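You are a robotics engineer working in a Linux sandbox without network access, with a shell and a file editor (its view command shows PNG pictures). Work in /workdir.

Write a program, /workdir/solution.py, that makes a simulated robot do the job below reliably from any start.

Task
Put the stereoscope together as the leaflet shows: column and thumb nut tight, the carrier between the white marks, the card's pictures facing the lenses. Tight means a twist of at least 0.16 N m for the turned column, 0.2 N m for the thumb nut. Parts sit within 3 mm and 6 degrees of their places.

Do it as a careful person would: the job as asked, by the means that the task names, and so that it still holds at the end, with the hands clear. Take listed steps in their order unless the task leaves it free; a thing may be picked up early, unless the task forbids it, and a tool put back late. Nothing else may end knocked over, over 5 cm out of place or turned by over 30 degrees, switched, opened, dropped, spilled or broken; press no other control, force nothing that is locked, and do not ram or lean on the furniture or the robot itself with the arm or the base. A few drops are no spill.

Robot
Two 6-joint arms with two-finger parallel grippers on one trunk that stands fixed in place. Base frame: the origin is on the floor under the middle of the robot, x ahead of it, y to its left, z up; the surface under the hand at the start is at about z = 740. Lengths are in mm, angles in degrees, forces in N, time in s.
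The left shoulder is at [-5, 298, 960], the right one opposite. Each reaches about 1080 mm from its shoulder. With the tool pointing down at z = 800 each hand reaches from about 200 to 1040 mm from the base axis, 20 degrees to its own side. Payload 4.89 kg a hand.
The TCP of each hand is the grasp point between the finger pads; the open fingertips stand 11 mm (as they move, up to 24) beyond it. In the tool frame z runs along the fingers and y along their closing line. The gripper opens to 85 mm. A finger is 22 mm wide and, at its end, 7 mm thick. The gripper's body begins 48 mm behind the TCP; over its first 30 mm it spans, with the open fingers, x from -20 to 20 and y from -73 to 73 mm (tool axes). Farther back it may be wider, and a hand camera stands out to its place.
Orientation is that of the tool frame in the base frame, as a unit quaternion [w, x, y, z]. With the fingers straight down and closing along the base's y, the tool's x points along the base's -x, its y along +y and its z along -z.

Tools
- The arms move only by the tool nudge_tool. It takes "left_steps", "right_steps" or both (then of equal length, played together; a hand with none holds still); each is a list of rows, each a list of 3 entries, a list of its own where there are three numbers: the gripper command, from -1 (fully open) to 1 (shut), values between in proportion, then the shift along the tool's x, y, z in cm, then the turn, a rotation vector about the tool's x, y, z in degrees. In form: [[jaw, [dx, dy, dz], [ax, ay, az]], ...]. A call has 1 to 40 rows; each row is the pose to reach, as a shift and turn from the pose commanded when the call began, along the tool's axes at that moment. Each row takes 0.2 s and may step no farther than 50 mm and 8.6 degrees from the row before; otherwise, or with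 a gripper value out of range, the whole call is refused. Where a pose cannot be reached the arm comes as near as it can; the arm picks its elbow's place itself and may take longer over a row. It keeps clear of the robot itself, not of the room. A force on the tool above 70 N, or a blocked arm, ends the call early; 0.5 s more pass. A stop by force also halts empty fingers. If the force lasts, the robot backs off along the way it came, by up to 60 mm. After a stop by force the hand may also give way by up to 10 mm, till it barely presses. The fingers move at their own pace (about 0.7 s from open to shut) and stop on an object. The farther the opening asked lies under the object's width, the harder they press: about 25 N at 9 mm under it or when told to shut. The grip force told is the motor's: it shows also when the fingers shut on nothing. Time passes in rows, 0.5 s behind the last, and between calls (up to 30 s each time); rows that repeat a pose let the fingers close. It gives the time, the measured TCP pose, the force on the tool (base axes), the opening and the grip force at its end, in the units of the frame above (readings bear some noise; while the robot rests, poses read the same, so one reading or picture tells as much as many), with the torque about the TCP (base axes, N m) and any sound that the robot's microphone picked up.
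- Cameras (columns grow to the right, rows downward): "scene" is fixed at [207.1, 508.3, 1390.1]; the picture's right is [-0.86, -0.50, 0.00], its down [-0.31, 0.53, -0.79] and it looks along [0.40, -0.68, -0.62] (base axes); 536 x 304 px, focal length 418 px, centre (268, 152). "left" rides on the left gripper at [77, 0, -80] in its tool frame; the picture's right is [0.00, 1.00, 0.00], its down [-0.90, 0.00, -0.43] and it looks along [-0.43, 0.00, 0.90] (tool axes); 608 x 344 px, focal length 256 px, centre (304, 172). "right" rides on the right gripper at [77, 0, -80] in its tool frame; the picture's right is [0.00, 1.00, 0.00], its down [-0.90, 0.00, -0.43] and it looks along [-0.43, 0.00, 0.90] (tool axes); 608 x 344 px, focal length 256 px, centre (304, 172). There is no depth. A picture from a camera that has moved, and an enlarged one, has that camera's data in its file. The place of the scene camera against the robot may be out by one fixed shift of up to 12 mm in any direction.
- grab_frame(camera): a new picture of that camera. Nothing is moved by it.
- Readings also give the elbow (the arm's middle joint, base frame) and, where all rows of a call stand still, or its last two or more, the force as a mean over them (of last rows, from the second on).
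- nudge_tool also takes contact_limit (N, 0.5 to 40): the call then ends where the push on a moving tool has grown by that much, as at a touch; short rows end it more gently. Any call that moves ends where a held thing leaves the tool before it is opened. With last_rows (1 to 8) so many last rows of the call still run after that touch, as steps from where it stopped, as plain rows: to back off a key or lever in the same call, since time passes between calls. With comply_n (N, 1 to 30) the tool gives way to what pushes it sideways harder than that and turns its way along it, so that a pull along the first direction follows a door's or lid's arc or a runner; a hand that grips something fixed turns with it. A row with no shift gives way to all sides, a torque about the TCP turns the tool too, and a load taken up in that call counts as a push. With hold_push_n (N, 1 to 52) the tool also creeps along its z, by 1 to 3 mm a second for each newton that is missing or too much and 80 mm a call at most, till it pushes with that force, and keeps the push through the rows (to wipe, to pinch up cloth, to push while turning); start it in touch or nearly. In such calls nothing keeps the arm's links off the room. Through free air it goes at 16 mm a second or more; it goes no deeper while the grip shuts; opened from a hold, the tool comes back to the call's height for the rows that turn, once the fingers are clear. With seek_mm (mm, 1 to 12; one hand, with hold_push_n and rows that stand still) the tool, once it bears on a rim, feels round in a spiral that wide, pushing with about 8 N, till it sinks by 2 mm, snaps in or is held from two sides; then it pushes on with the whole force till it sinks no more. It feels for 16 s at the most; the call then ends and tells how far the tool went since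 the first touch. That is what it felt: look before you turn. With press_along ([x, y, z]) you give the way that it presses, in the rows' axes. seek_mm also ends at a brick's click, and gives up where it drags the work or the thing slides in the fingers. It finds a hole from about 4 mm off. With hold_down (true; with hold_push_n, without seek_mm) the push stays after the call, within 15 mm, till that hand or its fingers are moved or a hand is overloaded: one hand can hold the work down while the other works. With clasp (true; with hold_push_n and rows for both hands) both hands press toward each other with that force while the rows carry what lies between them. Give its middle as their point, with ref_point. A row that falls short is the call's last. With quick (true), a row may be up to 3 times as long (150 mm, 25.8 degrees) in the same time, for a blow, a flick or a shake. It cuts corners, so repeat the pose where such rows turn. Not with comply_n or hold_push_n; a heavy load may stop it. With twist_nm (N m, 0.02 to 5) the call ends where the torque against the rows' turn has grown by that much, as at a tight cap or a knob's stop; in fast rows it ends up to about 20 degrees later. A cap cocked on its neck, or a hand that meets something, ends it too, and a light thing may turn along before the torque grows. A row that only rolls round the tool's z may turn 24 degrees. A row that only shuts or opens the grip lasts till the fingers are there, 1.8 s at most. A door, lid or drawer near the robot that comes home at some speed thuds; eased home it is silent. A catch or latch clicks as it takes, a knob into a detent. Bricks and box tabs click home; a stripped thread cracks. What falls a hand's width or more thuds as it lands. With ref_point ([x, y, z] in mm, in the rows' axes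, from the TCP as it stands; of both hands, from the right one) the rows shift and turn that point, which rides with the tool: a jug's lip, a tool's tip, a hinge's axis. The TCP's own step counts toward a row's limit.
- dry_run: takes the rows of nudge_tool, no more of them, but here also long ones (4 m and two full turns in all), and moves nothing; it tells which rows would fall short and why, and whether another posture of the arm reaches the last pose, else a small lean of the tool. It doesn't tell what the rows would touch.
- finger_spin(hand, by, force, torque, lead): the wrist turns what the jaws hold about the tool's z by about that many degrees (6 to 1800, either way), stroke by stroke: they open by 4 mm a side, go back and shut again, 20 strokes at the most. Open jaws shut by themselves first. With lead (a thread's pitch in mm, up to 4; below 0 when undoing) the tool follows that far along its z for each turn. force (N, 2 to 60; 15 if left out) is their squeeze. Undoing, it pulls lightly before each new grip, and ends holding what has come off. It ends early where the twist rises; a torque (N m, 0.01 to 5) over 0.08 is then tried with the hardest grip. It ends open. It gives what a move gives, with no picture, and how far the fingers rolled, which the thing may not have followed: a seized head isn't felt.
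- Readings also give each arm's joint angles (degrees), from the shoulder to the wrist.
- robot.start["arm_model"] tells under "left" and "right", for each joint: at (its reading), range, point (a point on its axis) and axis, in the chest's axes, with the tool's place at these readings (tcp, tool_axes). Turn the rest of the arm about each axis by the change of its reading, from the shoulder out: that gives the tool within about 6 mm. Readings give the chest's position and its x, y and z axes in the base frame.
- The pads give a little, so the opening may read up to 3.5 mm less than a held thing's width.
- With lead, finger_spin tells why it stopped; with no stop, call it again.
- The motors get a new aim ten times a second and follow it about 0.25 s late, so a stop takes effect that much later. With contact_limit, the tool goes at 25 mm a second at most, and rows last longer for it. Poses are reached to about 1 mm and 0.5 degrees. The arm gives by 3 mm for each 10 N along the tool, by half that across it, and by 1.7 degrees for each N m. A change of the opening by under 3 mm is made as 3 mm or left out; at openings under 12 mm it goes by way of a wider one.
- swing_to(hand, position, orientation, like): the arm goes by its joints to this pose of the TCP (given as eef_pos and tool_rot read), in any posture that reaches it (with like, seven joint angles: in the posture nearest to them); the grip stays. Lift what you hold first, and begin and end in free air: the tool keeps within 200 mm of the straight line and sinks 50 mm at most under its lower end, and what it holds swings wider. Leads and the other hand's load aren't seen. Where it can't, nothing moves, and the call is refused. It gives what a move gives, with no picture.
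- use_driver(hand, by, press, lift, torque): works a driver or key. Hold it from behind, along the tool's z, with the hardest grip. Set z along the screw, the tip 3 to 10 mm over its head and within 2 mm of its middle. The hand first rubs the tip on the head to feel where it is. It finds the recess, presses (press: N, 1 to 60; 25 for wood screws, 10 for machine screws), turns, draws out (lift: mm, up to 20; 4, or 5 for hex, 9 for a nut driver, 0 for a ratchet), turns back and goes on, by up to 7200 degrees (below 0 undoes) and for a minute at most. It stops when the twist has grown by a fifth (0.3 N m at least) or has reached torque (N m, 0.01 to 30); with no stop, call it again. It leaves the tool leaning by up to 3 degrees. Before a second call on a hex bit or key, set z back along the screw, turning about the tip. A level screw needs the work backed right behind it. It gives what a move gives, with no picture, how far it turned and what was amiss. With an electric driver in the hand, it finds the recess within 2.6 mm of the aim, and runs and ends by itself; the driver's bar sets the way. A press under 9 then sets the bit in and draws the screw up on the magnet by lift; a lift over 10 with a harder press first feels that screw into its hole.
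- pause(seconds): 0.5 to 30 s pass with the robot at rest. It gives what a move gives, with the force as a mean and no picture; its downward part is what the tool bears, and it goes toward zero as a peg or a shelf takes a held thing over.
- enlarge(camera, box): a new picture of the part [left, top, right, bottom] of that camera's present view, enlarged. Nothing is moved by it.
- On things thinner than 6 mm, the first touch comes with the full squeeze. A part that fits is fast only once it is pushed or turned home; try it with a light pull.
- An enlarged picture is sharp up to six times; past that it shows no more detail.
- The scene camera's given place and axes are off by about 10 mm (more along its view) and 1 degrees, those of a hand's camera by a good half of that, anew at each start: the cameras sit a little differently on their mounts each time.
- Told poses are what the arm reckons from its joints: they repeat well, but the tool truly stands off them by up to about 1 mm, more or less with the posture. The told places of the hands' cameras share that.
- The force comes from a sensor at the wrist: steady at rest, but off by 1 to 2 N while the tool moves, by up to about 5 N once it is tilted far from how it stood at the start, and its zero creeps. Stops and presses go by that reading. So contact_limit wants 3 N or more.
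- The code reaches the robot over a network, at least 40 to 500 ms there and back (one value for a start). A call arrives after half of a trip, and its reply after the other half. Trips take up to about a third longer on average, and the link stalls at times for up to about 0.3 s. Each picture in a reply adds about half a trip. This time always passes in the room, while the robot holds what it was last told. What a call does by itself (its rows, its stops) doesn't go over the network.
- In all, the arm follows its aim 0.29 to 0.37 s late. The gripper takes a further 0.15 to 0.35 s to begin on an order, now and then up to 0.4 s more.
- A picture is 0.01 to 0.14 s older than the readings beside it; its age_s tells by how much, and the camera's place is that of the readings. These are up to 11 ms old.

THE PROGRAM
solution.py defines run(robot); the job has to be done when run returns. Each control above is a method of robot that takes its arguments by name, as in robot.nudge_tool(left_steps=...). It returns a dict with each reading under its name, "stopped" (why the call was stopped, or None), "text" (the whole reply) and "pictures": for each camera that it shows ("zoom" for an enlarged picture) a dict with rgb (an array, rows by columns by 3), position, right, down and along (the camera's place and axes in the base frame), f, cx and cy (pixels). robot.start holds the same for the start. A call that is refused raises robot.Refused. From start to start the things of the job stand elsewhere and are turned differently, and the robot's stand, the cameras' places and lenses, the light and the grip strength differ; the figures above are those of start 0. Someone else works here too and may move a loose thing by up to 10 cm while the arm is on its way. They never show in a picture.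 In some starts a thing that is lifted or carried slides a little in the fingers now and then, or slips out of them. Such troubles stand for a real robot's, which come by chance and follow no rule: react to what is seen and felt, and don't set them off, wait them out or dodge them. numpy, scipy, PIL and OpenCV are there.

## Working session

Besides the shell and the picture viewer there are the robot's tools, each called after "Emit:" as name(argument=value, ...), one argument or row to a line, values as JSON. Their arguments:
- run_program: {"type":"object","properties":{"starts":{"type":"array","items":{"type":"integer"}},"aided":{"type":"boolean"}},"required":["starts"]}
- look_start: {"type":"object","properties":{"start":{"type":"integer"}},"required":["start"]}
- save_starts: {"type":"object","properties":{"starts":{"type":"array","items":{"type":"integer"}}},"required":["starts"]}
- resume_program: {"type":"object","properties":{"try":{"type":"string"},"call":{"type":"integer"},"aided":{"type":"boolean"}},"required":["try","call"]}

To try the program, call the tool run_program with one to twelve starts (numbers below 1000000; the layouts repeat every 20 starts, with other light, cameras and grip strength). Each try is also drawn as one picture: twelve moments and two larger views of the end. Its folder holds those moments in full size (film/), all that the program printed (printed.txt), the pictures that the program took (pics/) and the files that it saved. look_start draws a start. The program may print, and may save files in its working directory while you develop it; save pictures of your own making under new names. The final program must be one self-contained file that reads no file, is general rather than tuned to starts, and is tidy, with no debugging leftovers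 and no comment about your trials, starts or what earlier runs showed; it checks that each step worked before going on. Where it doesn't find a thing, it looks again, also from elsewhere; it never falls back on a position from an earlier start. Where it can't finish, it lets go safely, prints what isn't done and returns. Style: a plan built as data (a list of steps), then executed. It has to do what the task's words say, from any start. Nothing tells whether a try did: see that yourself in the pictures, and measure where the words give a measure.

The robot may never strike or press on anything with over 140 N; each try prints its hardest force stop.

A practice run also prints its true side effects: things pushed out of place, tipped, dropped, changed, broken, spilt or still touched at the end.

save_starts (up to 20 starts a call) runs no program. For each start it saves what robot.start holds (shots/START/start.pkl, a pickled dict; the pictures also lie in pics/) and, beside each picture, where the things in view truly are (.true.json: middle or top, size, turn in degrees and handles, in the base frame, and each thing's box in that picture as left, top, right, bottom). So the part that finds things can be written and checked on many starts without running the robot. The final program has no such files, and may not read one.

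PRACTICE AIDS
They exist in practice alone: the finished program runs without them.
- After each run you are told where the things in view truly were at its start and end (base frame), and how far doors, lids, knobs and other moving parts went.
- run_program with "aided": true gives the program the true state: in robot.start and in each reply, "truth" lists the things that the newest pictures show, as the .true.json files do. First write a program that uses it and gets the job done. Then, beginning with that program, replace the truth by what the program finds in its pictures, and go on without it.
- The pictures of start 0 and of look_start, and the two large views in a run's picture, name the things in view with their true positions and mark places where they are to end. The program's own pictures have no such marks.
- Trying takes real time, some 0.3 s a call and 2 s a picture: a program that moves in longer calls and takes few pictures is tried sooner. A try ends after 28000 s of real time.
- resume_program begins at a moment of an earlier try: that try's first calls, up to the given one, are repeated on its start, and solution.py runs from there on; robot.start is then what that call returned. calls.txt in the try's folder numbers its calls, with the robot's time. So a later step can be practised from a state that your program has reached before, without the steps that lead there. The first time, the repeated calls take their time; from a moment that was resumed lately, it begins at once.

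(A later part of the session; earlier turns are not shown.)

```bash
            if best and cost > best.cost - 0.3:
                break
            tool, chosen = hold.tool(lean, flip), []
            for poses in ([start], ends):
                rated = [(self.handling_cost(arm, hold, tool, part, p @ t, rise, bodies), p @ t)
                         for p in poses for t in turns]
                rated = [r for r in rated if r[0] is not None]
                if not rated:
                    break
                chosen.append(min(rated, key=lambda r: r[0]))
            else:
                total = cost + chosen[0][0] + chosen[1][0]
                if not best or total < best.cost:
                    best = Grasp(arm, hold, tool, chosen[0][1], chosen[1][1], total)
        return best

    def rolls(self, arm, position, opening, bodies):
        """The widest range over which the last joint can turn a hand that points down there."""
        free = [(self.room_at(arm, arm.rolled(position, -UP, roll), opening, bodies) > self.SNUG, roll)
                for roll in range(-160, 161, 10)]
        runs = [[roll for _, roll in run] for is_free, run in itertools.groupby(free, lambda f: f[0]) if is_free]
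        widest = max(runs, key=len, default=[])
        if len(widest) < 8:
            raise Trouble('there is no room to turn the hand')
        return widest[0], widest[-1]

    def open_ground(self, part):
        """A place on the table for the part, with much room round it."""
        taken = np.vstack([body.balls() for body in self.others(part)])[:, :2]
        grid = np.array(list(itertools.product(range(440, 741, 20), np.arange(self.wall + 240, 60, 20))))
        room = cdist(grid, taken).min(1) - part.shape.radius
        return shift(*grid[np.argmax(np.minimum(room, 70) - 0.05 * norm(grid - part.middle[:2], axis=1))], TABLE)

    def viewpoints(self, arm, points, earlier=()):
        """Tool poses from which the arm's camera sees the points well and from a new side, the best first."""
        middle = (points.min(0) + points.max(0)) / 2
        distance = max(210.0, 1.5 * norm(points - middle, axis=1).max())
        bodies, rated = self.others(), []
        for bearing, lean, extra in itertools.product(range(0, 360, 30), (0, -20, 16), (0, 80)):
            axes = turn(z=bearing) @ DOWN @ turn(y=lean)
            along = (axes @ CAMERA)[:3, 2]
            eye = middle - along * (distance + extra)
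            pose = shift(*(eye - (axes @ CAMERA)[:3, 3])) @ axes
            if arm.links(pose) is not None:
                novelty = min([min(angle(along, middle - (tool @ CAMERA)[:3, 3]), 45) / 75
                               + min(gap(tool, pose)[1], 120) / 200 for tool in earlier] + [1.2])
                effort = abs(arm.roll(pose) - arm.roll(arm.pose)) / 400 + abs(lean) / 100 + extra / 200
                rated.append((effort - novelty + 2 * hidden(points, eye, self.bodies.values()).mean(), pose))
        for _, pose in sorted(rated, key=lambda r: r[0]):
            if self.room_at(arm, pose, arm.opening, bodies, [arm.cargo]) > 15:
                yield pose


E
cat > dev/src/50_bench.py <<'E'
# ----------------------------------------------------------------------------------------------------------------
# Looking, moving, taking and setting down
# ----------------------------------------------------------------------------------------------------------------

IN_HAND = (3, 0.4, 3, 0.8, 4, 0.8)
PARKED = dict(left=shift(380, 380, 1130) @ DOWN, right=shift(420, -300, 1130) @ DOWN)


def sights(body, near=None, radius=45.0):
    """Points just off a body's upper skin: all over it, or round a place."""
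    shape = body.shape
    points, normals = apply(body.pose, shape.skin + shape.skin_normals), shape.skin_normals @ body.pose[2, :3]
    keep = (normals > -0.5) & (near is None or norm(points[:, :2] - near[:2], axis=1) < radius)
    return points[keep][::1 + keep.sum() // 120]


def confirm(body, views, spread, reach=6.0):
    """Fits a body to close views, of which the newest must show it too; it is an error if it is not there."""
    before = body.pose
    if locate(body, views, spread, reach) < 0.4 or edge_share(body, views[-1:]) < 0.27:
        body.pose = before
        raise Trouble(f'the {body.kind} is not where it was')


class Bench:
    """The two arms at the table."""

    def __init__(self, robot):
        self.link = Link(robot)
        self.right, self.left = Arm(self.link, 'right'), Arm(self.link, 'left')
        self.room = Room([self.right, self.left])
        self.bodies = self.room.bodies

    def follow(self, arm, route):
        if route is None:
            raise Trouble(f'there is no free way for the {arm.side} arm')
        arm.move(route + route[-1:], quick=arm.load is None)
        if gap(arm.pose, route[-1])[0] > 6:
            raise Trouble(f'the {arm.side} arm fell short')

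    def park(self, arm):
        if gap(arm.pose, PARKED[arm.side])[0] > 20:
            self.follow(arm, self.room.route(arm, PARKED[arm.side]))

    def travel(self, arm, goals):
        """Takes the tool to the first of the goals to which there is a free way, with the other arm parked."""
        self.park(self.left if arm is self.right else self.right)
        self.follow(arm, next(filter(None, (self.room.route(arm, goal) for goal in goals)), None))

    def picture(self, arm, points=None, margin=8.0):
        """A view of the points, or a whole one, from where the hand is."""
        if points is not None:
            points = np.vstack([points + (a * margin, b * margin, 0) for a in SIDES for b in SIDES])
        if arm.load:
            arm.load.body.pose = arm.pose @ arm.load.grip
        return arm.picture([replace(b) if arm.load and b is arm.load.body else b for b in self.bodies.values()], points)

    def look_round(self, arm, points, count, earlier=(), margin=12.0):
        """Views of the points from that many sides, other than those of the earlier tool poses."""
        views = []
        for _ in range(count):
            poses = self.room.viewpoints(arm, points, list(earlier) + [view.tool for view in views])
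            self.travel(arm, itertools.islice(poses, 8))
            views.append(self.picture(arm, points, margin))
        return views

    def calibrate(self, arm):
        """Finds how a camera sits, from the finger pads at two openings, before another background if need be."""
        for bearing in (0, 40, -40):
            self.travel(arm, [shift(450, PARKED[arm.side][1, 3] / 2, 1100) @ turn(z=bearing) @ DOWN])
            pads, fits = [], []
            for opening in (70, 30):
                arm.set_fingers(opening)
                body = Body(pad_shape(arm.opening), np.eye(4))
                view = arm.picture([], apply(arm.pose, [c + (0, s * 12, s * 8) for c in body.shape.corners for s in SIDES]))
                pads.append(Guess(body, [view.from_tool().without_screens()], (0.02, 0.05, 0.05, 0.02, 0.02, 0.02)))
            for start in itertools.product((0, -6, 6, -12, 12), (0, -6, 6), (0, -11, 11)):
                arm.mount.pose = shift(*start)
                fits.append((min(fit(pads, (7, 4, 2.5, 1.5, 0.8), arm.mount)), arm.mount.pose))
            arm.mount.pose = max(fits, key=lambda f: f[0])[1]
            if min(fit(pads, (3, 2, 1, 0.7), arm.mount)) > 0.55:
                arm.pads = pads
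                return
        raise Trouble(f'the {arm.side} camera does not show the finger pads clearly')

    @staticmethod
    def fit_in_hand(arm, view, start, reach=2.0):
        """The share of the held part's outline that a view shows near a pose in the hand, and the pose it has there."""
        part, view = replace(arm.load.body, pose=start), view.from_tool()
        view.screens = view.screens[-1:]
        guess = Guess(part, [view], IN_HAND, shift(z=fingertip(arm.opening) - 6))
        if reach > 3:
            guess = replace(guess, spread=np.multiply(IN_HAND, (3, 1, 3, 1, 3, 1)))
            guess.search(reach, 5, (0, 2, 4))
        return fit([guess], (2.0, 1.2, 0.8))[0], part.pose

    def check_grip(self, arm, view):
        """Compares the held part with how it last looked, and follows it if it has slid; tells whether it has."""
        load, pads = arm.load, shift(z=fingertip(arm.opening) - 6)
        if not arm.holds():
            raise Trouble(f'the {load.body.kind} has slipped out of the fingers')
        share, seen = self.fit_in_hand(arm, view, load.seen)
        for swing in (0, 8, -8, 16, -16, 24, -24):
            other = self.fit_in_hand(arm, view, pads @ turn(y=swing) @ inv(pads) @ load.seen, 12)
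            share, seen = other if other[0] > share + 0.04 else (share, seen)
            if share > 0.9 * load.share:
                break
        if share < 0.55 * load.share:
            raise Trouble(f'the {load.body.kind} does not show in the fingers as it should')
        distance, twist = gap(seen, load.seen)
        if distance < 1.0 and twist < 1.0:
            return False
        load.grip, load.seen = seen @ inv(load.seen) @ load.grip, seen
        return True

    def take(self, part, grasp, views, spread):
        """Closes the fingers on a part; it is looked at again over it and when the fingers stand round it."""
        arm, hold, part.pose = grasp.arm, grasp.hold, grasp.start
        self.travel(arm, [part.pose @ grasp.tool @ shift(z=-Room.HOVER)])
        arm.set_fingers(hold.approach)
        views = views + [self.picture(arm, sights(part))]
        confirm(part, views, spread, 4)
        goal = part.pose @ grasp.tool
        near = goal @ shift(z=-hold.reach - 10)
        arm.move(between(arm.pose, near, 8) + between(near, goal, 2.5) + [goal], contact_limit=5)
        arm.settle(goal)
        views.append(self.picture(arm, sights(part)))
        confirm(part, views, spread, 2)
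        arm.set_fingers(0)
        if not max(0.9, hold.width - 5) < arm.opening < hold.width + 4:
            raise Trouble(f'the fingers did not close on the {part.kind}')
        view = self.picture(arm, sights(part))
        miss = to_vector(inv(part.pose @ grasp.tool) @ view.tool) * (1, 0, 1, 0, 1, 0)
        arm.load = Load(part, hold, part.pose, inv(grasp.tool @ from_vector(miss)))
        arm.load.share, arm.load.seen = self.fit_in_hand(arm, view, arm.load.grip)

    @staticmethod
    def lift(arm, height):
        arm.move(between(arm.pose, raised(arm.pose, height), 8) + [raised(arm.pose, height)])

    @staticmethod
    def lower(arm, seat, depth):
        """Lowers the held part by depth onto its seat, until it touches; returns how far above the seat it is."""
        start = raised(seat, depth + 2.5) @ inv(arm.load.grip)
        arm.move(between(arm.pose, start, 4, 2) + [start], contact_limit=8)
        arm.settle(start, arm.load.grip)
        middle = np.linspace(depth - 5, 3, int(max(0, np.ceil((depth - 8) / 2.2))))
        heights = np.minimum.accumulate(np.r_[np.arange(depth + 1.5, depth - 4.5, -1), middle, np.arange(2, -5, -1)])
        arm.play([raised(start, h - depth - 2.5) for h in heights], contact_limit=3.5)
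        return arm.height_over(seat)

    @staticmethod
    def feel(arm, seat):
        """Feels round for the way in; returns how far above the seat the held part is then."""
        arm.play([arm.pose] * 2, hold_push_n=6, seek_mm=3, press_along=(-UP @ arm.pose[:3, :3]).tolist())
        return arm.height_over(seat)

    @staticmethod
    def release(arm, opening):
        """Opens the fingers and draws them back."""
        if arm.load:
            arm.load.body.pose, arm.load = arm.pose @ arm.load.grip, None
        arm.set_fingers(opening)
        away = arm.pose @ shift(z=-Room.HOVER)
        arm.move(between(arm.pose, away, 15) + [away])

    def set_down(self, arm, pose):
        """Stands the held part at a pose on the table or in a slot of the holder."""
        part = arm.load.body
        self.travel(arm, [raised(pose, 30) @ inv(arm.load.grip)])
        part.pose = arm.pose @ arm.load.grip
        self.check_grip(arm, self.picture(arm, sights(part)))
        in_slot = pose[2, 3] > TABLE + 3 and pose[2, 2] > 0.9
        if self.lower(arm, pose, 10 if in_slot else 5) > 4 and in_slot:
            self.feel(arm, pose)
        self.release(arm, arm.load.hold.approach)

    def let_go(self, arm):
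        """Frees a hand after a mishap: what it still holds goes back to where it was, or down where the hand is."""
        try:
            if arm.load and arm.holds():
                self.lift(arm, max(5.0, min(70.0, TABLE + 230 - (arm.pose @ arm.load.grip)[2, 3])))
                self.set_down(arm, arm.load.origin)
                return
        except Trouble:
            if arm.load and arm.holds():
                floor = raised(arm.pose, TABLE - 3 - placed(arm.pose, arm.cargo)[:, 2].min())
                arm.play(between(arm.pose, floor, 4), contact_limit=4)
        arm.load = None
        if arm.pose[2, 3] < 1050:
            self.release(arm, min(WIDEST, max(arm.aim, arm.opening + 12) if arm.aim < 1 else arm.aim))

    def screw(self, arm, seat, twist, rolls):
        """Turns the held part clockwise, stroke by stroke, until it takes the twist."""
        part, hold, height = arm.load.body, arm.load.hold, arm.height_over(seat)
        part.pose, arm.load = levelled(arm.pose @ arm.load.grip, seat[2, 3]), None
        low = (part.pose @ hold.tool(0, 1))[:3, 3]
        centre, zero = apply(inv(arm.pose), np.r_[low[:2], arm.pose[2, 3]]), arm.twist

        def stroke(by, pace, **options):
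            count = int(np.ceil(by / pace))
            rows = [(0, 0, 0, 0, 0, by * i / count) for i in range(1, count + 1)]
            return arm.send(rows, ref_point=centre.tolist(), **options)['stopped']

        for _ in range(3 + int((max(height, 0) + 3) / PITCH * 360 / (rolls[1] - rolls[0] - 25))):
            start, twists = arm.roll(arm.pose), [0.0]
            stopped = stroke(max(5.0, rolls[1] - 25 - start), 23.5 if height > 2.2 else 12, hold_push_n=6, twist_nm=0.14)
            if stopped or arm.twist - zero > 0.1:
                while len(twists) < 6 and twists[-1] < twist + 0.11 and arm.roll(arm.pose) < rolls[1]:
                    stroke(5, 2.5, hold_push_n=5)
                    twists.append(arm.twist - zero if arm.pose[2, 3] > low[2] - 2.8 else 0.0)
                if max(twists) >= twist + 0.07:
                    return
            height = max(0.0, height - (arm.roll(arm.pose) - start) / 360 * PITCH)
            arm.aim, by = hold.width + 9, rolls[0] - arm.roll(arm.pose)
            count, rise = int(np.ceil(abs(by) / 23.5)), (inv(arm.commanded) @ arm.pose)[2, 3]
            arm.send([np.zeros(6)] + [(0, 0, rise, 0, 0, by * i / count) for i in range(count + 1)])
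            zero, centre = arm.twist, np.zeros(3)
            arm.move([arm.rolled(low + UP * height, -UP, arm.roll(arm.pose))] * 2, opening=0)
            if arm.opening < hold.width - 5:
                raise Trouble(f'the {part.kind} has come off its thread')
            if len(twists) > 4 and max(twists) > 0.1:
                reply = self.link.call('finger_spin', hand=arm.side, by=60, force=60, torque=twist + 0.1, lead=PITCH)
                arm.commanded = arm.pose
                if 'torque asked' in (reply['stopped'] or ''):
                    return
                arm.move([arm.rolled(low, -UP, arm.roll(arm.pose))] * 2, opening=0)
        raise Trouble(f'the {part.kind} does not get tight')


E
rm dev/src/50_job.py
cat > dev/src/60_job.py <<'E'
# ----------------------------------------------------------------------------------------------------------------
# The job
# ----------------------------------------------------------------------------------------------------------------

# Rounds of places (x, y, bearing) from which the table is looked over; the later ones are for what is still missing.
LOOKOUTS = [[(450, -150, 0), (450, -350, 0), (700, -320, 0), (790, -280, -20), (720, -250, -90), (720, -20, 60),
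             (620, 150, -80), (450, 60, 0)],
            [(420, -60, -100), (400, -280, 100), (560, -380, -50), (600, -200, 120), (800, -120, 0), (700, 100, 20)]]
LARGEST_FIRST = ['foot', 'holder', 'leaflet', 'rail', 'hood', 'nut', 'column', 'carrier', 'board', 'fin', 'card',
                 'lens 1', 'lens 2']
ATTEMPTS = 5


class Job(Bench):
    """Carries out the plan, and keeps track of the steps that are done."""

    def __init__(self, robot):
        super().__init__(robot)
        self.done, self.bearing = [], None

    def seat(self, step):
        return seat_of(step, self.bodies, self.bearing)

    def survey(self):
        """Finds everything that is not yet fitted, and the foot with what is."""
        if not self.right.pads:
            wall = Scan([self.right.first_view]).wall()
            self.room.wall = wall + 10 if wall else min(-500.0, self.right.pose[1, 3] - 90)
            self.calibrate(self.right)
        fitted = [name for name in STEPS if STEPS[name] in self.done or self.is_up(STEPS[name])]
        missing, views = [name for name in LARGEST_FIRST if name not in fitted], []
        for lookouts in LOOKOUTS:
            self.right.set_fingers(0)
            for x, y, bearing in lookouts:
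                self.travel(self.right, [shift(x - back, y + back, 1100) @ turn(z=bearing) @ DOWN for back in (0, 60, 120)])
                views.append(self.picture(self.right))
            scan = Scan(views)
            self.room.wall = scan.wall() or self.room.wall
            for name in list(missing):
                if self.find(name, views, scan, fitted, missing):
                    missing.remove(name)
            if not self.room.fences:
                guesses = [Guess(body, views, standing(body)) for body in self.bodies.values() if body.kind != 'leaflet']
                fit(self.right.pads + guesses, (3, 2, 1.2), self.right.mount)
            if not missing:
                break
        if 'leaflet' in self.bodies and not self.room.fences:
            self.room.fence_in()
        pending = next((step for step in PLAN if step not in self.done), None)
        if pending and missing == [pending.part] and pending.part in self.bodies:
            self.bodies[pending.part].pose = self.seat(pending)
        elif missing:
            raise Trouble('not found: ' + ', '.join(missing))

    def find(self, name, views, scan, fitted, missing):
        """Searches the views for one thing, and notes where it is; tells whether it was found."""
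        kind, earlier = name.split()[0], self.bodies.get(name)
        known = [body for other, body in self.bodies.items() if other not in missing]
        solid = [body for body in known if not (kind == 'foot' or (kind in SLOTS and body.kind == 'holder'))]

        def allowed(body):
            points = body.balls()
            return (points[:, 1].min() > self.room.wall - 10 and points[:, 0].max() < 1200
                    and (kind != 'leaflet' or points[:, 0].min() > 700) and not any(overlap(body, b) for b in solid))

        for view in views:
            view.screens[:-1] = known
        expected = ([earlier.pose] if earlier else []) + self.slots(kind, known)
        body = search(kind, views, scan, allowed, [p for p in expected if allowed(Body(SHAPES[kind], p))])
        if body is None:
            return False
        self.bodies[name] = body
        if name == 'foot' and earlier and apart(body.pose, earlier.pose) > 3:
            self.move_along(fitted, shift(*(body.pose - earlier.pose)[:2, 3]))
        if name == 'foot' and 'rail' in fitted:
            self.follow_rail(views)
        return True

    def slots(self, kind, others):
        """The poses in the holder that are meant for such a part and are free."""
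        if kind not in SLOTS or 'holder' not in self.bodies:
            return []
        poses = [self.bodies['holder'].pose @ t @ shift(*slot) for t in likenesses('holder') for slot in SLOTS[kind]]
        return [pose for pose in poses if all(apart(pose, body.pose) > 60 for body in others if body.kind in SLOTS)]

    def move_along(self, names, change):
        for name in names:
            self.bodies[name].pose = change @ self.bodies[name].pose

    def follow_rail(self, views):
        """Finds which way the rail points on the column, and turns what stands on it along."""
        rail, axis = self.bodies['rail'], self.bodies['column'].pose
        scan = Scan(views, axis[:2, 3] - 200, axis[:2, 3] + 200, seat_height('rail'))
        near = itertools.islice((body for _, body in scan.places('rail') if apart(body.pose, axis) < 35), 3)
        bearings = [heading(body.pose[:3, 0]) + side for body in near for side in (0, 180)] + [heading(rail.pose[:3, 0])]
        trials = [replace(rail, pose=seat_of(STEPS['rail'], self.bodies, bearing)) for bearing in bearings]
        views = [view.without(rail) for view in views]
        share, best = max(((locate(trial, views, MOUNTED, 5), trial) for trial in trials), key=lambda r: r[0])
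        if share < 0.4:
            raise Trouble('the rail does not show on the column')
        self.move_along([step.part for step in PLAN[1:] if step in self.done and step.part != 'rail'],
                        best.pose @ inv(rail.pose))
        rail.pose, self.bearing = best.pose, heading(best.pose[:3, 0])

    def choose_bearing(self):
        """The way the rail is to point so that every part can be put on with the least trouble."""

        def cost(bearing):
            bodies, total = {name: replace(body) for name, body in self.bodies.items()}, 0.0
            for step in PLAN[1:]:
                part, seat = bodies[step.part], seat_of(step, bodies, bearing)
                others = [body for body in bodies.values() if body is not part] + self.room.fences
                fixed = [bodies[name] for name in ('leaflet', 'holder', 'card') if bodies[name] is not part]
                grasp = self.room.grasp(part, [seat], step.rise, others)
                detour = grasp or self.room.grasp(part, [seat], step.rise, others, start=seat)
                total += grasp.cost if grasp else detour.cost + 4 if detour else 50
                total += max(0.0, 38 - self.room.clearance(part.balls(seat), fixed)) / 4
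                if step.part == 'nut':
                    bodies['rail'].pose = bodies['rail'].pose @ turn(z=-8)
                part.pose = seat
            return total

        costs = np.array([cost(bearing) for bearing in range(0, 360, 20)])
        return 20.0 * np.argmin(costs + 0.3 * np.minimum(np.roll(costs, 1) + np.roll(costs, -1), 60))

    def is_up(self, step):
        """Whether the step's part was last seen at its place, well seated or not."""
        if not {step.part, step.base} <= self.bodies.keys() or (step.base in STEPS and STEPS[step.base] not in self.done):
            return False
        pose = self.bodies[step.part].pose
        return apart(pose, self.bodies[step.base].pose @ shift(*step.seat)) < 25 and pose[2, 3] > seat_height(step.part) - 8

    def misfit(self, step):
        """The distance and the angle by which a part is off its seat, leaving aside turns that make no difference."""
        part = self.bodies[step.part]
        seat = seat_of(step, self.bodies, heading(part.pose[:3, 0]))
        part.pose = min((part.pose @ t for t in likenesses(part.kind)), key=lambda pose: gap(pose, seat)[1])
        distance, twist = gap(seat, part.pose)
        return distance, angle(part.pose[:3, 2], UP) if step.twist else twist

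    def look_at_base(self, step):
        """Measures the part on which the step's part is to sit; returns the views."""
        base, spot = self.bodies[step.base], self.seat(step)[:3, 3]
        base.pose = levelled(base.pose, seat_height(step.base))
        first = step.base == 'foot'
        views = self.look_round(self.right, sights(base, spot, 50 if step.base == 'rail' else 110), 3 if first else 2)
        confirm(base, views, STANDING if first else MOUNTED)
        if first:
            fit(self.right.pads + [Guess(base, views, STANDING)], (1.5, 1, 0.7), self.right.mount)
        return views

    def look_at_part(self, part, grasp, spread):
        """Measures a part before it is taken, from another side than the hand will come; returns the views."""
        if not grasp.arm.pads:
            self.calibrate(grasp.arm)
        views = self.look_round(grasp.arm, sights(part), 1, [grasp.start @ grasp.tool])
        find = examine(part, views, spread, 8)
        if not find.likely:
            views += self.look_round(grasp.arm, sights(part), 1, [views[0].tool], margin=25)
            find = examine(part, views, spread, 16)
        if not find.likely:
            raise Trouble(f'the {part.kind} is not where it was')
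        part.pose = find.body.pose
        return views

    def fetch(self, step, plan, spread):
        """Takes the step's part in the way that plan() gives; returns that grasp."""
        part, grasp = self.bodies[step.part], plan()
        views = self.look_at_part(part, grasp, spread)
        arm, grasp = grasp.arm, plan()
        if grasp is None or grasp.arm is not arm:
            raise Trouble(f'the {part.kind} cannot be taken as it lies')
        self.take(part, grasp, views, spread)
        return grasp

    def restage(self, step):
        """Stands a part that lies badly, or out of the right arm's reach, where it can be taken for fitting."""
        part, others = self.bodies[step.part], self.room.others(self.bodies[step.part])
        ground = self.room.open_ground(part)
        places = self.slots(part.kind, others) or [ground @ turn(z=yaw) @ rests(part.kind)[0] for yaw in range(0, 360, 30)]
        places = places[:1 if TURNS.get(part.kind, 1) > 2 else None]
        places = [p for p in places if self.room.grasp(part, [self.seat(step)], step.rise, others, start=p)]
        if self.room.grasp(part, places, 30, others, fitting=False) is None:
            raise Trouble(f'there is no way to take the {part.kind}')
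        grasp = self.fetch(step, lambda: self.room.grasp(part, places, 30, others, fitting=False), standing(part))
        self.lift(grasp.arm, 30)
        self.set_down(grasp.arm, grasp.end)
        part.pose = grasp.end

    def put_in(self, step, end, views):
        """Carries the held part over its seat, looks at both, and lowers it until it is in."""
        arm, part, base = self.right, self.right.load.body, self.bodies[step.base]
        relative, allowed = inv(base.pose) @ end, step.depth - 2.5 if step.twist else 3.0
        spread = STANDING if step.base == 'foot' else MOUNTED

        def look():
            part.pose, spot = arm.pose @ arm.load.grip, end[:3, 3]
            view = self.picture(arm, np.vstack([sights(part, spot, 110), sights(base, spot, 30)]))
            slid = self.check_grip(arm, view)
            if step.twist and angle(arm.load.grip[:3, 2], -UP) > 2.5:
                raise Trouble(f'the {part.kind} has tilted in the fingers')
            return view, slid

        for _ in range(3):
            self.travel(arm, [raised(base.pose @ relative, step.rise) @ inv(arm.load.grip)])
            views = views + [look()[0]]
            confirm(base, views, spread, 2)
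            seat = levelled(base.pose @ relative, end[2, 3])
            if self.room.room_at(arm, seat @ inv(arm.load.grip), arm.opening, self.room.others()) < 0:
                raise Trouble(f'the {part.kind} has slid too far in the fingers')
            if self.lower(arm, seat, step.depth) < allowed:
                return
            slid = look()[1]
            if arm.height_over(seat) < allowed or (not slid and self.feel(arm, seat) < allowed):
                return
            self.lift(arm, step.rise - arm.height_over(seat))
        raise Trouble(f'the {part.kind} does not go in')

    def perform(self, step):
        """One step of the plan, from wherever its part is."""
        arm, part, views = self.right, self.bodies[step.part], self.look_at_base(step)
        up, seated = self.is_up(step), False
        if up:
            find = examine(part, views, FREE, 8)
            if not find.likely:
                del self.bodies[step.part]
                raise Trouble(f'the {part.kind} is not on the {step.base}')
            part.pose = find.body.pose
            distance, twist = self.misfit(step)
            seated = distance < (step.depth - 2.5 if step.twist else 2.0) and twist < 4
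        if seated and not step.twist:
            return

        def plan():
            return self.room.grasp(part, [self.seat(step)], step.rise, self.room.others(part))

        if plan() is None:
            self.restage(step)
        grasp = self.fetch(step, plan, FREE if up else standing(part))
        end, rolls = grasp.end, None
        if step.twist:
            position = (end @ grasp.tool)[:3, 3]
            rolls = self.room.rolls(arm, position, grasp.hold.width + 9, self.room.others())
            end = arm.rolled(position, -UP, rolls[0]) @ inv(grasp.tool)
        if not seated:
            self.lift(arm, step.rise)
            self.put_in(step, end, views)
        if step.twist:
            self.screw(arm, end, step.twist, rolls)
        self.release(arm, grasp.hold.approach)
        self.check(step)

    def check(self, step):
        """Looks whether the part that was just let go sits as it should."""
        part = self.bodies[step.part]
        part.pose = levelled(part.pose, seat_height(step.part))
        confirm(part, [self.picture(self.right, sights(part))], MOUNTED, 4)
        distance, twist = self.misfit(step)
        if distance > 2.3 or twist > 4.5:
            raise Trouble(f'the {part.kind} sits {distance:.1f} mm and {twist:.1f} degrees off')
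        if step.part == 'nut':
            self.follow_rail(self.look_round(self.right, sights(self.bodies['rail']), 2, margin=50))

    def inspect(self):
        """Looks the whole stereoscope over, and takes back the steps whose parts do not sit as they should."""
        views = []
        for names in (('hood', 'board', 'fin', 'nut'), ('carrier', 'card')):
            views += self.look_round(self.right, np.vstack([sights(self.bodies[name]) for name in names]), 2)
        for step in PLAN:
            part = self.bodies[step.part]
            find = examine(part, views, MOUNTED if step.twist or step.part == 'rail' else FREE, 4)
            part.pose = find.body.pose if find.likely else part.pose
            distance, twist = self.misfit(step)
            if step.part != 'column' and (not find.likely or distance > 2.7 or twist > 5):
                self.done.remove(step)

    def work(self):
        """Goes through the plan; after a mishap it frees the hands, finds everything anew and goes on."""
        mishaps, surveyed, inspections = collections.Counter(), False, 0
        while True:
            step = next((step for step in PLAN if step not in self.done), None)
            try:
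                if not surveyed:
                    for arm in self.room.arms if mishaps else ():
                        self.let_go(arm)
                    self.survey()
                    surveyed = True
                if step:
                    if step.part == 'rail' and not self.is_up(step):
                        self.bearing = self.choose_bearing()
                    self.perform(step)
                    self.done.append(step)
                elif inspections < 2:
                    self.inspect()
                    inspections += 2 if len(self.done) == len(PLAN) else 1
                else:
                    return
            except Trouble as trouble:
                print(f'{step.part if step else "inspection"}: {trouble}')
                mishaps[step], surveyed = mishaps[step] + 1, False
                if mishaps[step] >= ATTEMPTS:
                    return

    def finish(self):
        """Clears the hands away and tells how far the job got."""
        for arm in self.room.arms:
            with contextlib.suppress(Trouble):
                self.let_go(arm)
            with contextlib.suppress(Trouble):
                self.park(arm)
        left = [step.part for step in PLAN if step not in self.done]
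        print('Not done: ' + ', '.join(left) if left else 'The stereoscope is put together.')


def run(robot):
    job = Job(robot)
    try:
        job.work()
    finally:
        job.finish()
E
cat > dev/ed.py <<'E'
def edit(p,*pairs):
    p=p if p.startswith('/') else '/workdir/dev/src/'+p; s=open(p).read()
    for a,b in zip(pairs[::2],pairs[1::2]):
        assert a in s,(p,a); s=s.replace(a,b,1)
    open(p,'w').write(s)
E
python3 - <<'E'
exec(open('/workdir/dev/ed.py').read())
edit('10_geom.py','import copy\n','import collections\nimport contextlib\nimport copy\n')
edit('25_hand.py','''    def slide(self, goal, step=20.0, rest=1, **options):
        """Moves straight to a pose nearby."""
        return self.play(between(self.pose, goal, step, 5.0) + [goal] * rest, **options)
''','''    def move(self, poses, **options):
        """Plays the poses; it is an error if anything stops the tool on its way."""
        stopped = self.play(poses, **options)['stopped']
        if stopped:
            raise Trouble(f'the {self.side} arm was stopped ({stopped})')
''','self.play([shift(1.5, 1.5, 1.5) @ goal] * 2 + [goal] * 2)','self.move([shift(1.5, 1.5, 1.5) @ goal] * 2 + [goal] * 2)',
'''    def _wrist(self''','''    def holds(self):
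        """Whether the fingers still stand apart as on their load."""
        return self.opening > max(0.9, self.load.hold.width - 8)

    def height_over(self, seat):
        if not self.holds():
            raise Trouble(f'the {self.load.body.kind} has slipped out of the fingers')
        return (self.pose @ self.load.grip)[2, 3] - seat[2, 3]

    def _wrist(self''')
edit('50_bench.py','''                pads.append(Guess(body, [view.from_tool().without_screens()], (0.02''','''                pads.append(Guess(body, [view.without(view.screens[-1]).from_tool()], (0.02''')
E
cat > dev/harness.py <<'E'

# ---- development harness ----
import pickle, time, os
from PIL import Image
np.set_printoptions(precision=2,suppress=True,linewidth=170)
_print=print; LOGF=open('log.txt','w')
def log(*a): _print(*a,file=LOGF,flush=True)
def print(*a): _print(*a); log('####',*a)
def overlay(view,bodies,label=''):
    im=(255*(view.rgb/255.)**0.7).astype(np.uint8)
    for b in bodies:
        t=Trace(view,b,1.0)
        if not t.count: continue
        m,tr=t.match(np.zeros(t.count),max(.5,1/t.scale))
        for p,w in zip(t.pixels,tr/t.weight):
            cv2.circle(im,tuple(int(round(v*16)) for v in p),12,(0,255,0) if w>.4 else (255,0,255),-1,cv2.LINE_AA,4)
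    im=im[::-1,::-1].copy(); cv2.putText(im,label,(3,14),0,0.5,(255,255,0),1)
    return im
COUNT=[0,0]; QUIET=[0]
def _save(view,body,share):
    COUNT[0]+=1; Image.fromarray(overlay(view,[body],f'{COUNT[0]} c{COUNT[1]} {body.kind} {share:.2f}')).save(f'fit{COUNT[0]:03d}.jpg',quality=88); return f'#{COUNT[0]}'
def _at(b): return f'at={b.pose[:3,3].round(1)} yaw={heading(b.pose[:3,0]):.1f} tilt={angle(b.pose[:3,2],UP):.1f}'
_confirm=confirm
def confirm(body,views,spread,reach=6.0):
    old=body.pose
    try: _confirm(body,views,spread,reach)
    finally:
        a,b=edge_share(body,views),edge_share(body,views[-1:]); log(f'  confirm{_save(views[-1],body,b)} {body.kind} n={len(views)} {a:.2f} last={b:.2f} d={to_vector(inv(old)@body.pose).round(1)} {_at(body)}')
_examine=examine
def examine(body,views,spread,reach=5.0):
    f=_examine(body,views,spread,reach)
    log(f'  examine{_save(views[-1].without(body),f.body,f.edges) if len(views)<6 else ""} {body.kind} n={len(views)} e={f.edges:.2f} c={f.colours:.2f} d={to_vector(inv(body.pose)@f.body.pose).round(1)} {_at(f.body)}'); return f
_cg=Bench.check_grip
def _check_grip(self,arm,view):
    old=arm.load.seen
    try: return _cg(self,arm,view)
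    finally:
        v=view.from_tool(); v.screens=v.screens[-1:]; b=replace(arm.load.body,pose=arm.load.seen); sh=edge_share(b,[v])
        log(f'  grip{_save(v,b,sh)} {b.kind} share={sh:.2f}/{arm.load.share:.2f} change={to_vector(inv(old)@arm.load.seen).round(1)} seen-grip={to_vector(inv(arm.load.grip)@arm.load.seen).round(1)}')
Bench.check_grip=_check_grip
def _wrap(cls,name,show):
    f=getattr(cls,name); static=isinstance(cls.__dict__[name],staticmethod)
    def g(*a,**k):
        t=time.process_time(); r=f(*a,**k); log(f'  {name}:',show(r,*a),f'cpu={time.process_time()-t:.1f}' if time.process_time()-t>2 else ''); return r
    setattr(cls,name,staticmethod(g) if static else g)
_wrap(Bench,'lower',lambda r,arm,seat,d:f'{r:.1f} {to_vector(inv(seat)@arm.pose@arm.load.grip).round(1)}')
_wrap(Bench,'feel',lambda r,arm,seat:f'{r:.1f} {to_vector(inv(seat)@arm.pose@arm.load.grip).round(1)}')
_wrap(Bench,'take',lambda r,s,p,g,*a:f'{g.arm.side} {g.hold.point} reach {g.hold.reach} lean {angle(g.tool[:3,2],-UP):.0f} cost {g.cost:.2f} opening {g.arm.opening} share {g.arm.load.share:.2f}')
_wrap(Bench,'calibrate',lambda r,s,a:f'{a.side} {to_vector(a.mount.pose)} {[round(edge_share(g.body,g.views),2) for g in a.pads]}')
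_wrap(Job,'survey',lambda r,s:f'wall {s.room.wall} mount {to_vector(s.right.mount.pose)}')
_wrap(Job,'choose_bearing',lambda r,s:r)
_wrap(Job,'follow_rail',lambda r,s,v:_at(s.bodies['rail']))
_wrap(Job,'misfit',lambda r,s,st:f'{st.part} {r[0]:.1f} {r[1]:.1f}')
_wrap(Room,'rolls',lambda r,*a:r)
_call=Link.call
def _logged(self,control,**k):
    r=_call(self,control,**k); COUNT[1]+=1
    if control not in('enlarge','grab_frame'):
        side='left' if 'left_steps' in k or k.get('hand')=='left' else 'right'
        opt={a:b for a,b in k.items() if not a.endswith('_steps') and a not in('ref_point','press_along')}
        extra=[l for l in r['text'].split('\n') if any(w in l.lower() for w in('sound','thud','click','crack','heard'))]
        log(f"    call{COUNT[1]} t={r['time_s']} {side[0]} {'' if control=='nudge_tool' else control} {opt} pos={r[side+'_eef_pos']} F={r[side+'_wrist_force']} T={r[side+'_ft_torque'][2]} o={r[side+'_opening']} {r['stopped'] or ''} {extra or ''}")
    return r
Link.call=_logged
_picture=Arm.picture
def _lpic(self,*a,**k):
    v=_picture(self,*a,**k); TCPS[COUNT[1]]=(self.side,v.tool,self.opening,v.mount.pose,v.mount.table); pickle.dump(TCPS,open('tcps.pkl','wb')); return v
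TCPS={}; Arm.picture=_lpic
def snapshot(b,label):
    st=dict(start=dict(arm_model=b.link.robot.start['arm_model']),bodies={k:(v.kind,v.pose) for k,v in b.bodies.items()},wall=b.room.wall,back=b.room.back,fences=[f.pose for f in b.room.fences],count=list(COUNT),done=[s.part for s in b.done],bearing=b.bearing,
        arms={a.side:dict(mount=a.mount.pose,table=a.mount.table,aim=a.aim,pads=bool(a.pads),load=a.load and dict(name=[k for k,v in b.bodies.items() if v is a.load.body][0],hold=HOLDS[a.load.body.kind].index(a.load.hold),rest=(a.load.origin,a.load.grip,a.load.seen,a.load.share))) for a in b.room.arms})
    pickle.dump(st,open(f'state_{COUNT[1]:03d}_{label.replace(" ","")}.pkl','wb'))
_perform=Job.perform
def _lperform(self,step):
    log('=====',step.part,'t',self.link.readings['time_s'],'call',COUNT[1]); snapshot(self,step.part)
    try: _perform(self,step)
    except Trouble: snapshot(self,'trouble'); raise
Job.perform=_lperform
_inspect=Job.inspect
def _linspect(self):
    log('===== inspect t',self.link.readings['time_s'],'call',COUNT[1]); snapshot(self,'inspect'); _inspect(self)
Job.inspect=_linspect
def restore(robot,blob):
    st=pickle.loads(blob); pic=dict(rgb=np.full((344,608,3),100,np.uint8),right=[0,1,0],down=[.9026,0,.4306],along=[.4306,0,-.9026],f=255.5,cx=304,cy=172)
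    robot.start=dict(st['start'],**{k:v for k,v in robot.start.items() if k!='pictures'},pictures=dict(left=pic,right=pic))
    b=Job(robot); COUNT[:]=st['count']; b.room.wall,b.room.back,b.room.fences=st['wall'],st['back'],[Body(NEIGHBOURS,p) for p in st['fences']]
    b.bodies.update({k:Body(SHAPES[kind],pose,kind) for k,(kind,pose) in st['bodies'].items()}); b.done=[STEPS[k] for k in st['done']]; b.bearing=st['bearing']
    for a in b.room.arms:
        s=st['arms'][a.side]; a.mount.pose,a.mount.table,a.aim=s['mount'],s['table'],s['aim']
        if s['pads']: a.pads=[Guess(Body(SHAPES['nut'],np.eye(4)),[],FREE)]
        if s['load']: p=b.bodies[s['load']['name']]; a.load=Load(p,HOLDS[p.kind][s['load']['hold']],*s['load']['rest'])
    return b
E
cat > dev/mk.py <<'E'
# mk.py [-o out] [experiment.py ...] [state.pkl]  -> solution.py ; mk.py final
import sys,glob,pickle
a=sys.argv[1:]; out='/workdir/solution.py'
if a[:1]==['-o']: out=a[1]; a=a[2:]
s=''.join(open(f).read() for f in sorted(glob.glob('/workdir/dev/src/[0-9]*.py')))
if a!=['final']:
    s+=open('/workdir/dev/harness.py').read()
    for f in a: s+=open(f).read() if f.endswith('.py') else f'\nBLOB={open(f,"rb").read()!r}\n'
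open(out,'w').write(s); compile(s,'s','exec')
E
python3 - <<'E'
exec(open('/workdir/dev/ed.py').read())
edit('/workdir/dev/fake.py',"s.start=st; link=Link(s)","s.start=st; link=Link(s)","6:-625,5:-675","6:-625,12:-625,5:-675",
"COL=dict(wood=(85,48,32),brass=(150,112,40),iron=(52,48,48),steel=(190,190,190),tin=(205,200,195),felt=(95,25,28),","COL=dict(wood=(72,50,38),brass=(100,78,33),iron=(52,48,48),steel=(190,190,190),tin=(175,170,165),felt=(105,60,58),","print=(130,115,95)","print=(120,102,78)","beech=(160,120,75)","beech=(125,100,70)","paper=(190,185,170)","paper=(180,172,165)","(120,138,112))","(78,92,75))")
E
python3 dev/mk.py -o /tmp/sol.py; export OMP_NUM_THREADS=1; (python3 dev/fake.py 1 /tmp/sol.py 2>&1 | tail -12) & python3 dev/fake.py 0 /tmp/sol.py 2>&1 | tail -12; wait
```

```text
rail: the column is not where it was
rail: the column is not where it was
rail: the column is not where it was
rail: the column is not where it was
rail: the column is not where it was
Not done: rail, nut, hood, board, lens 1, lens 2, fin, carrier, card
FAKE END 0 placed 1 sim 588 calls 282 pics 100 cpu 201 []
rail: the column is not where it was
rail: the column is not where it was
rail: the column is not where it was
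rail: the column is not where it was
rail: the column is not where it was
Not done: rail, nut, hood, board, lens 1, lens 2, fin, carrier, card
FAKE END 1 placed 1 sim 532 calls 262 pics 93 cpu 209 []
```

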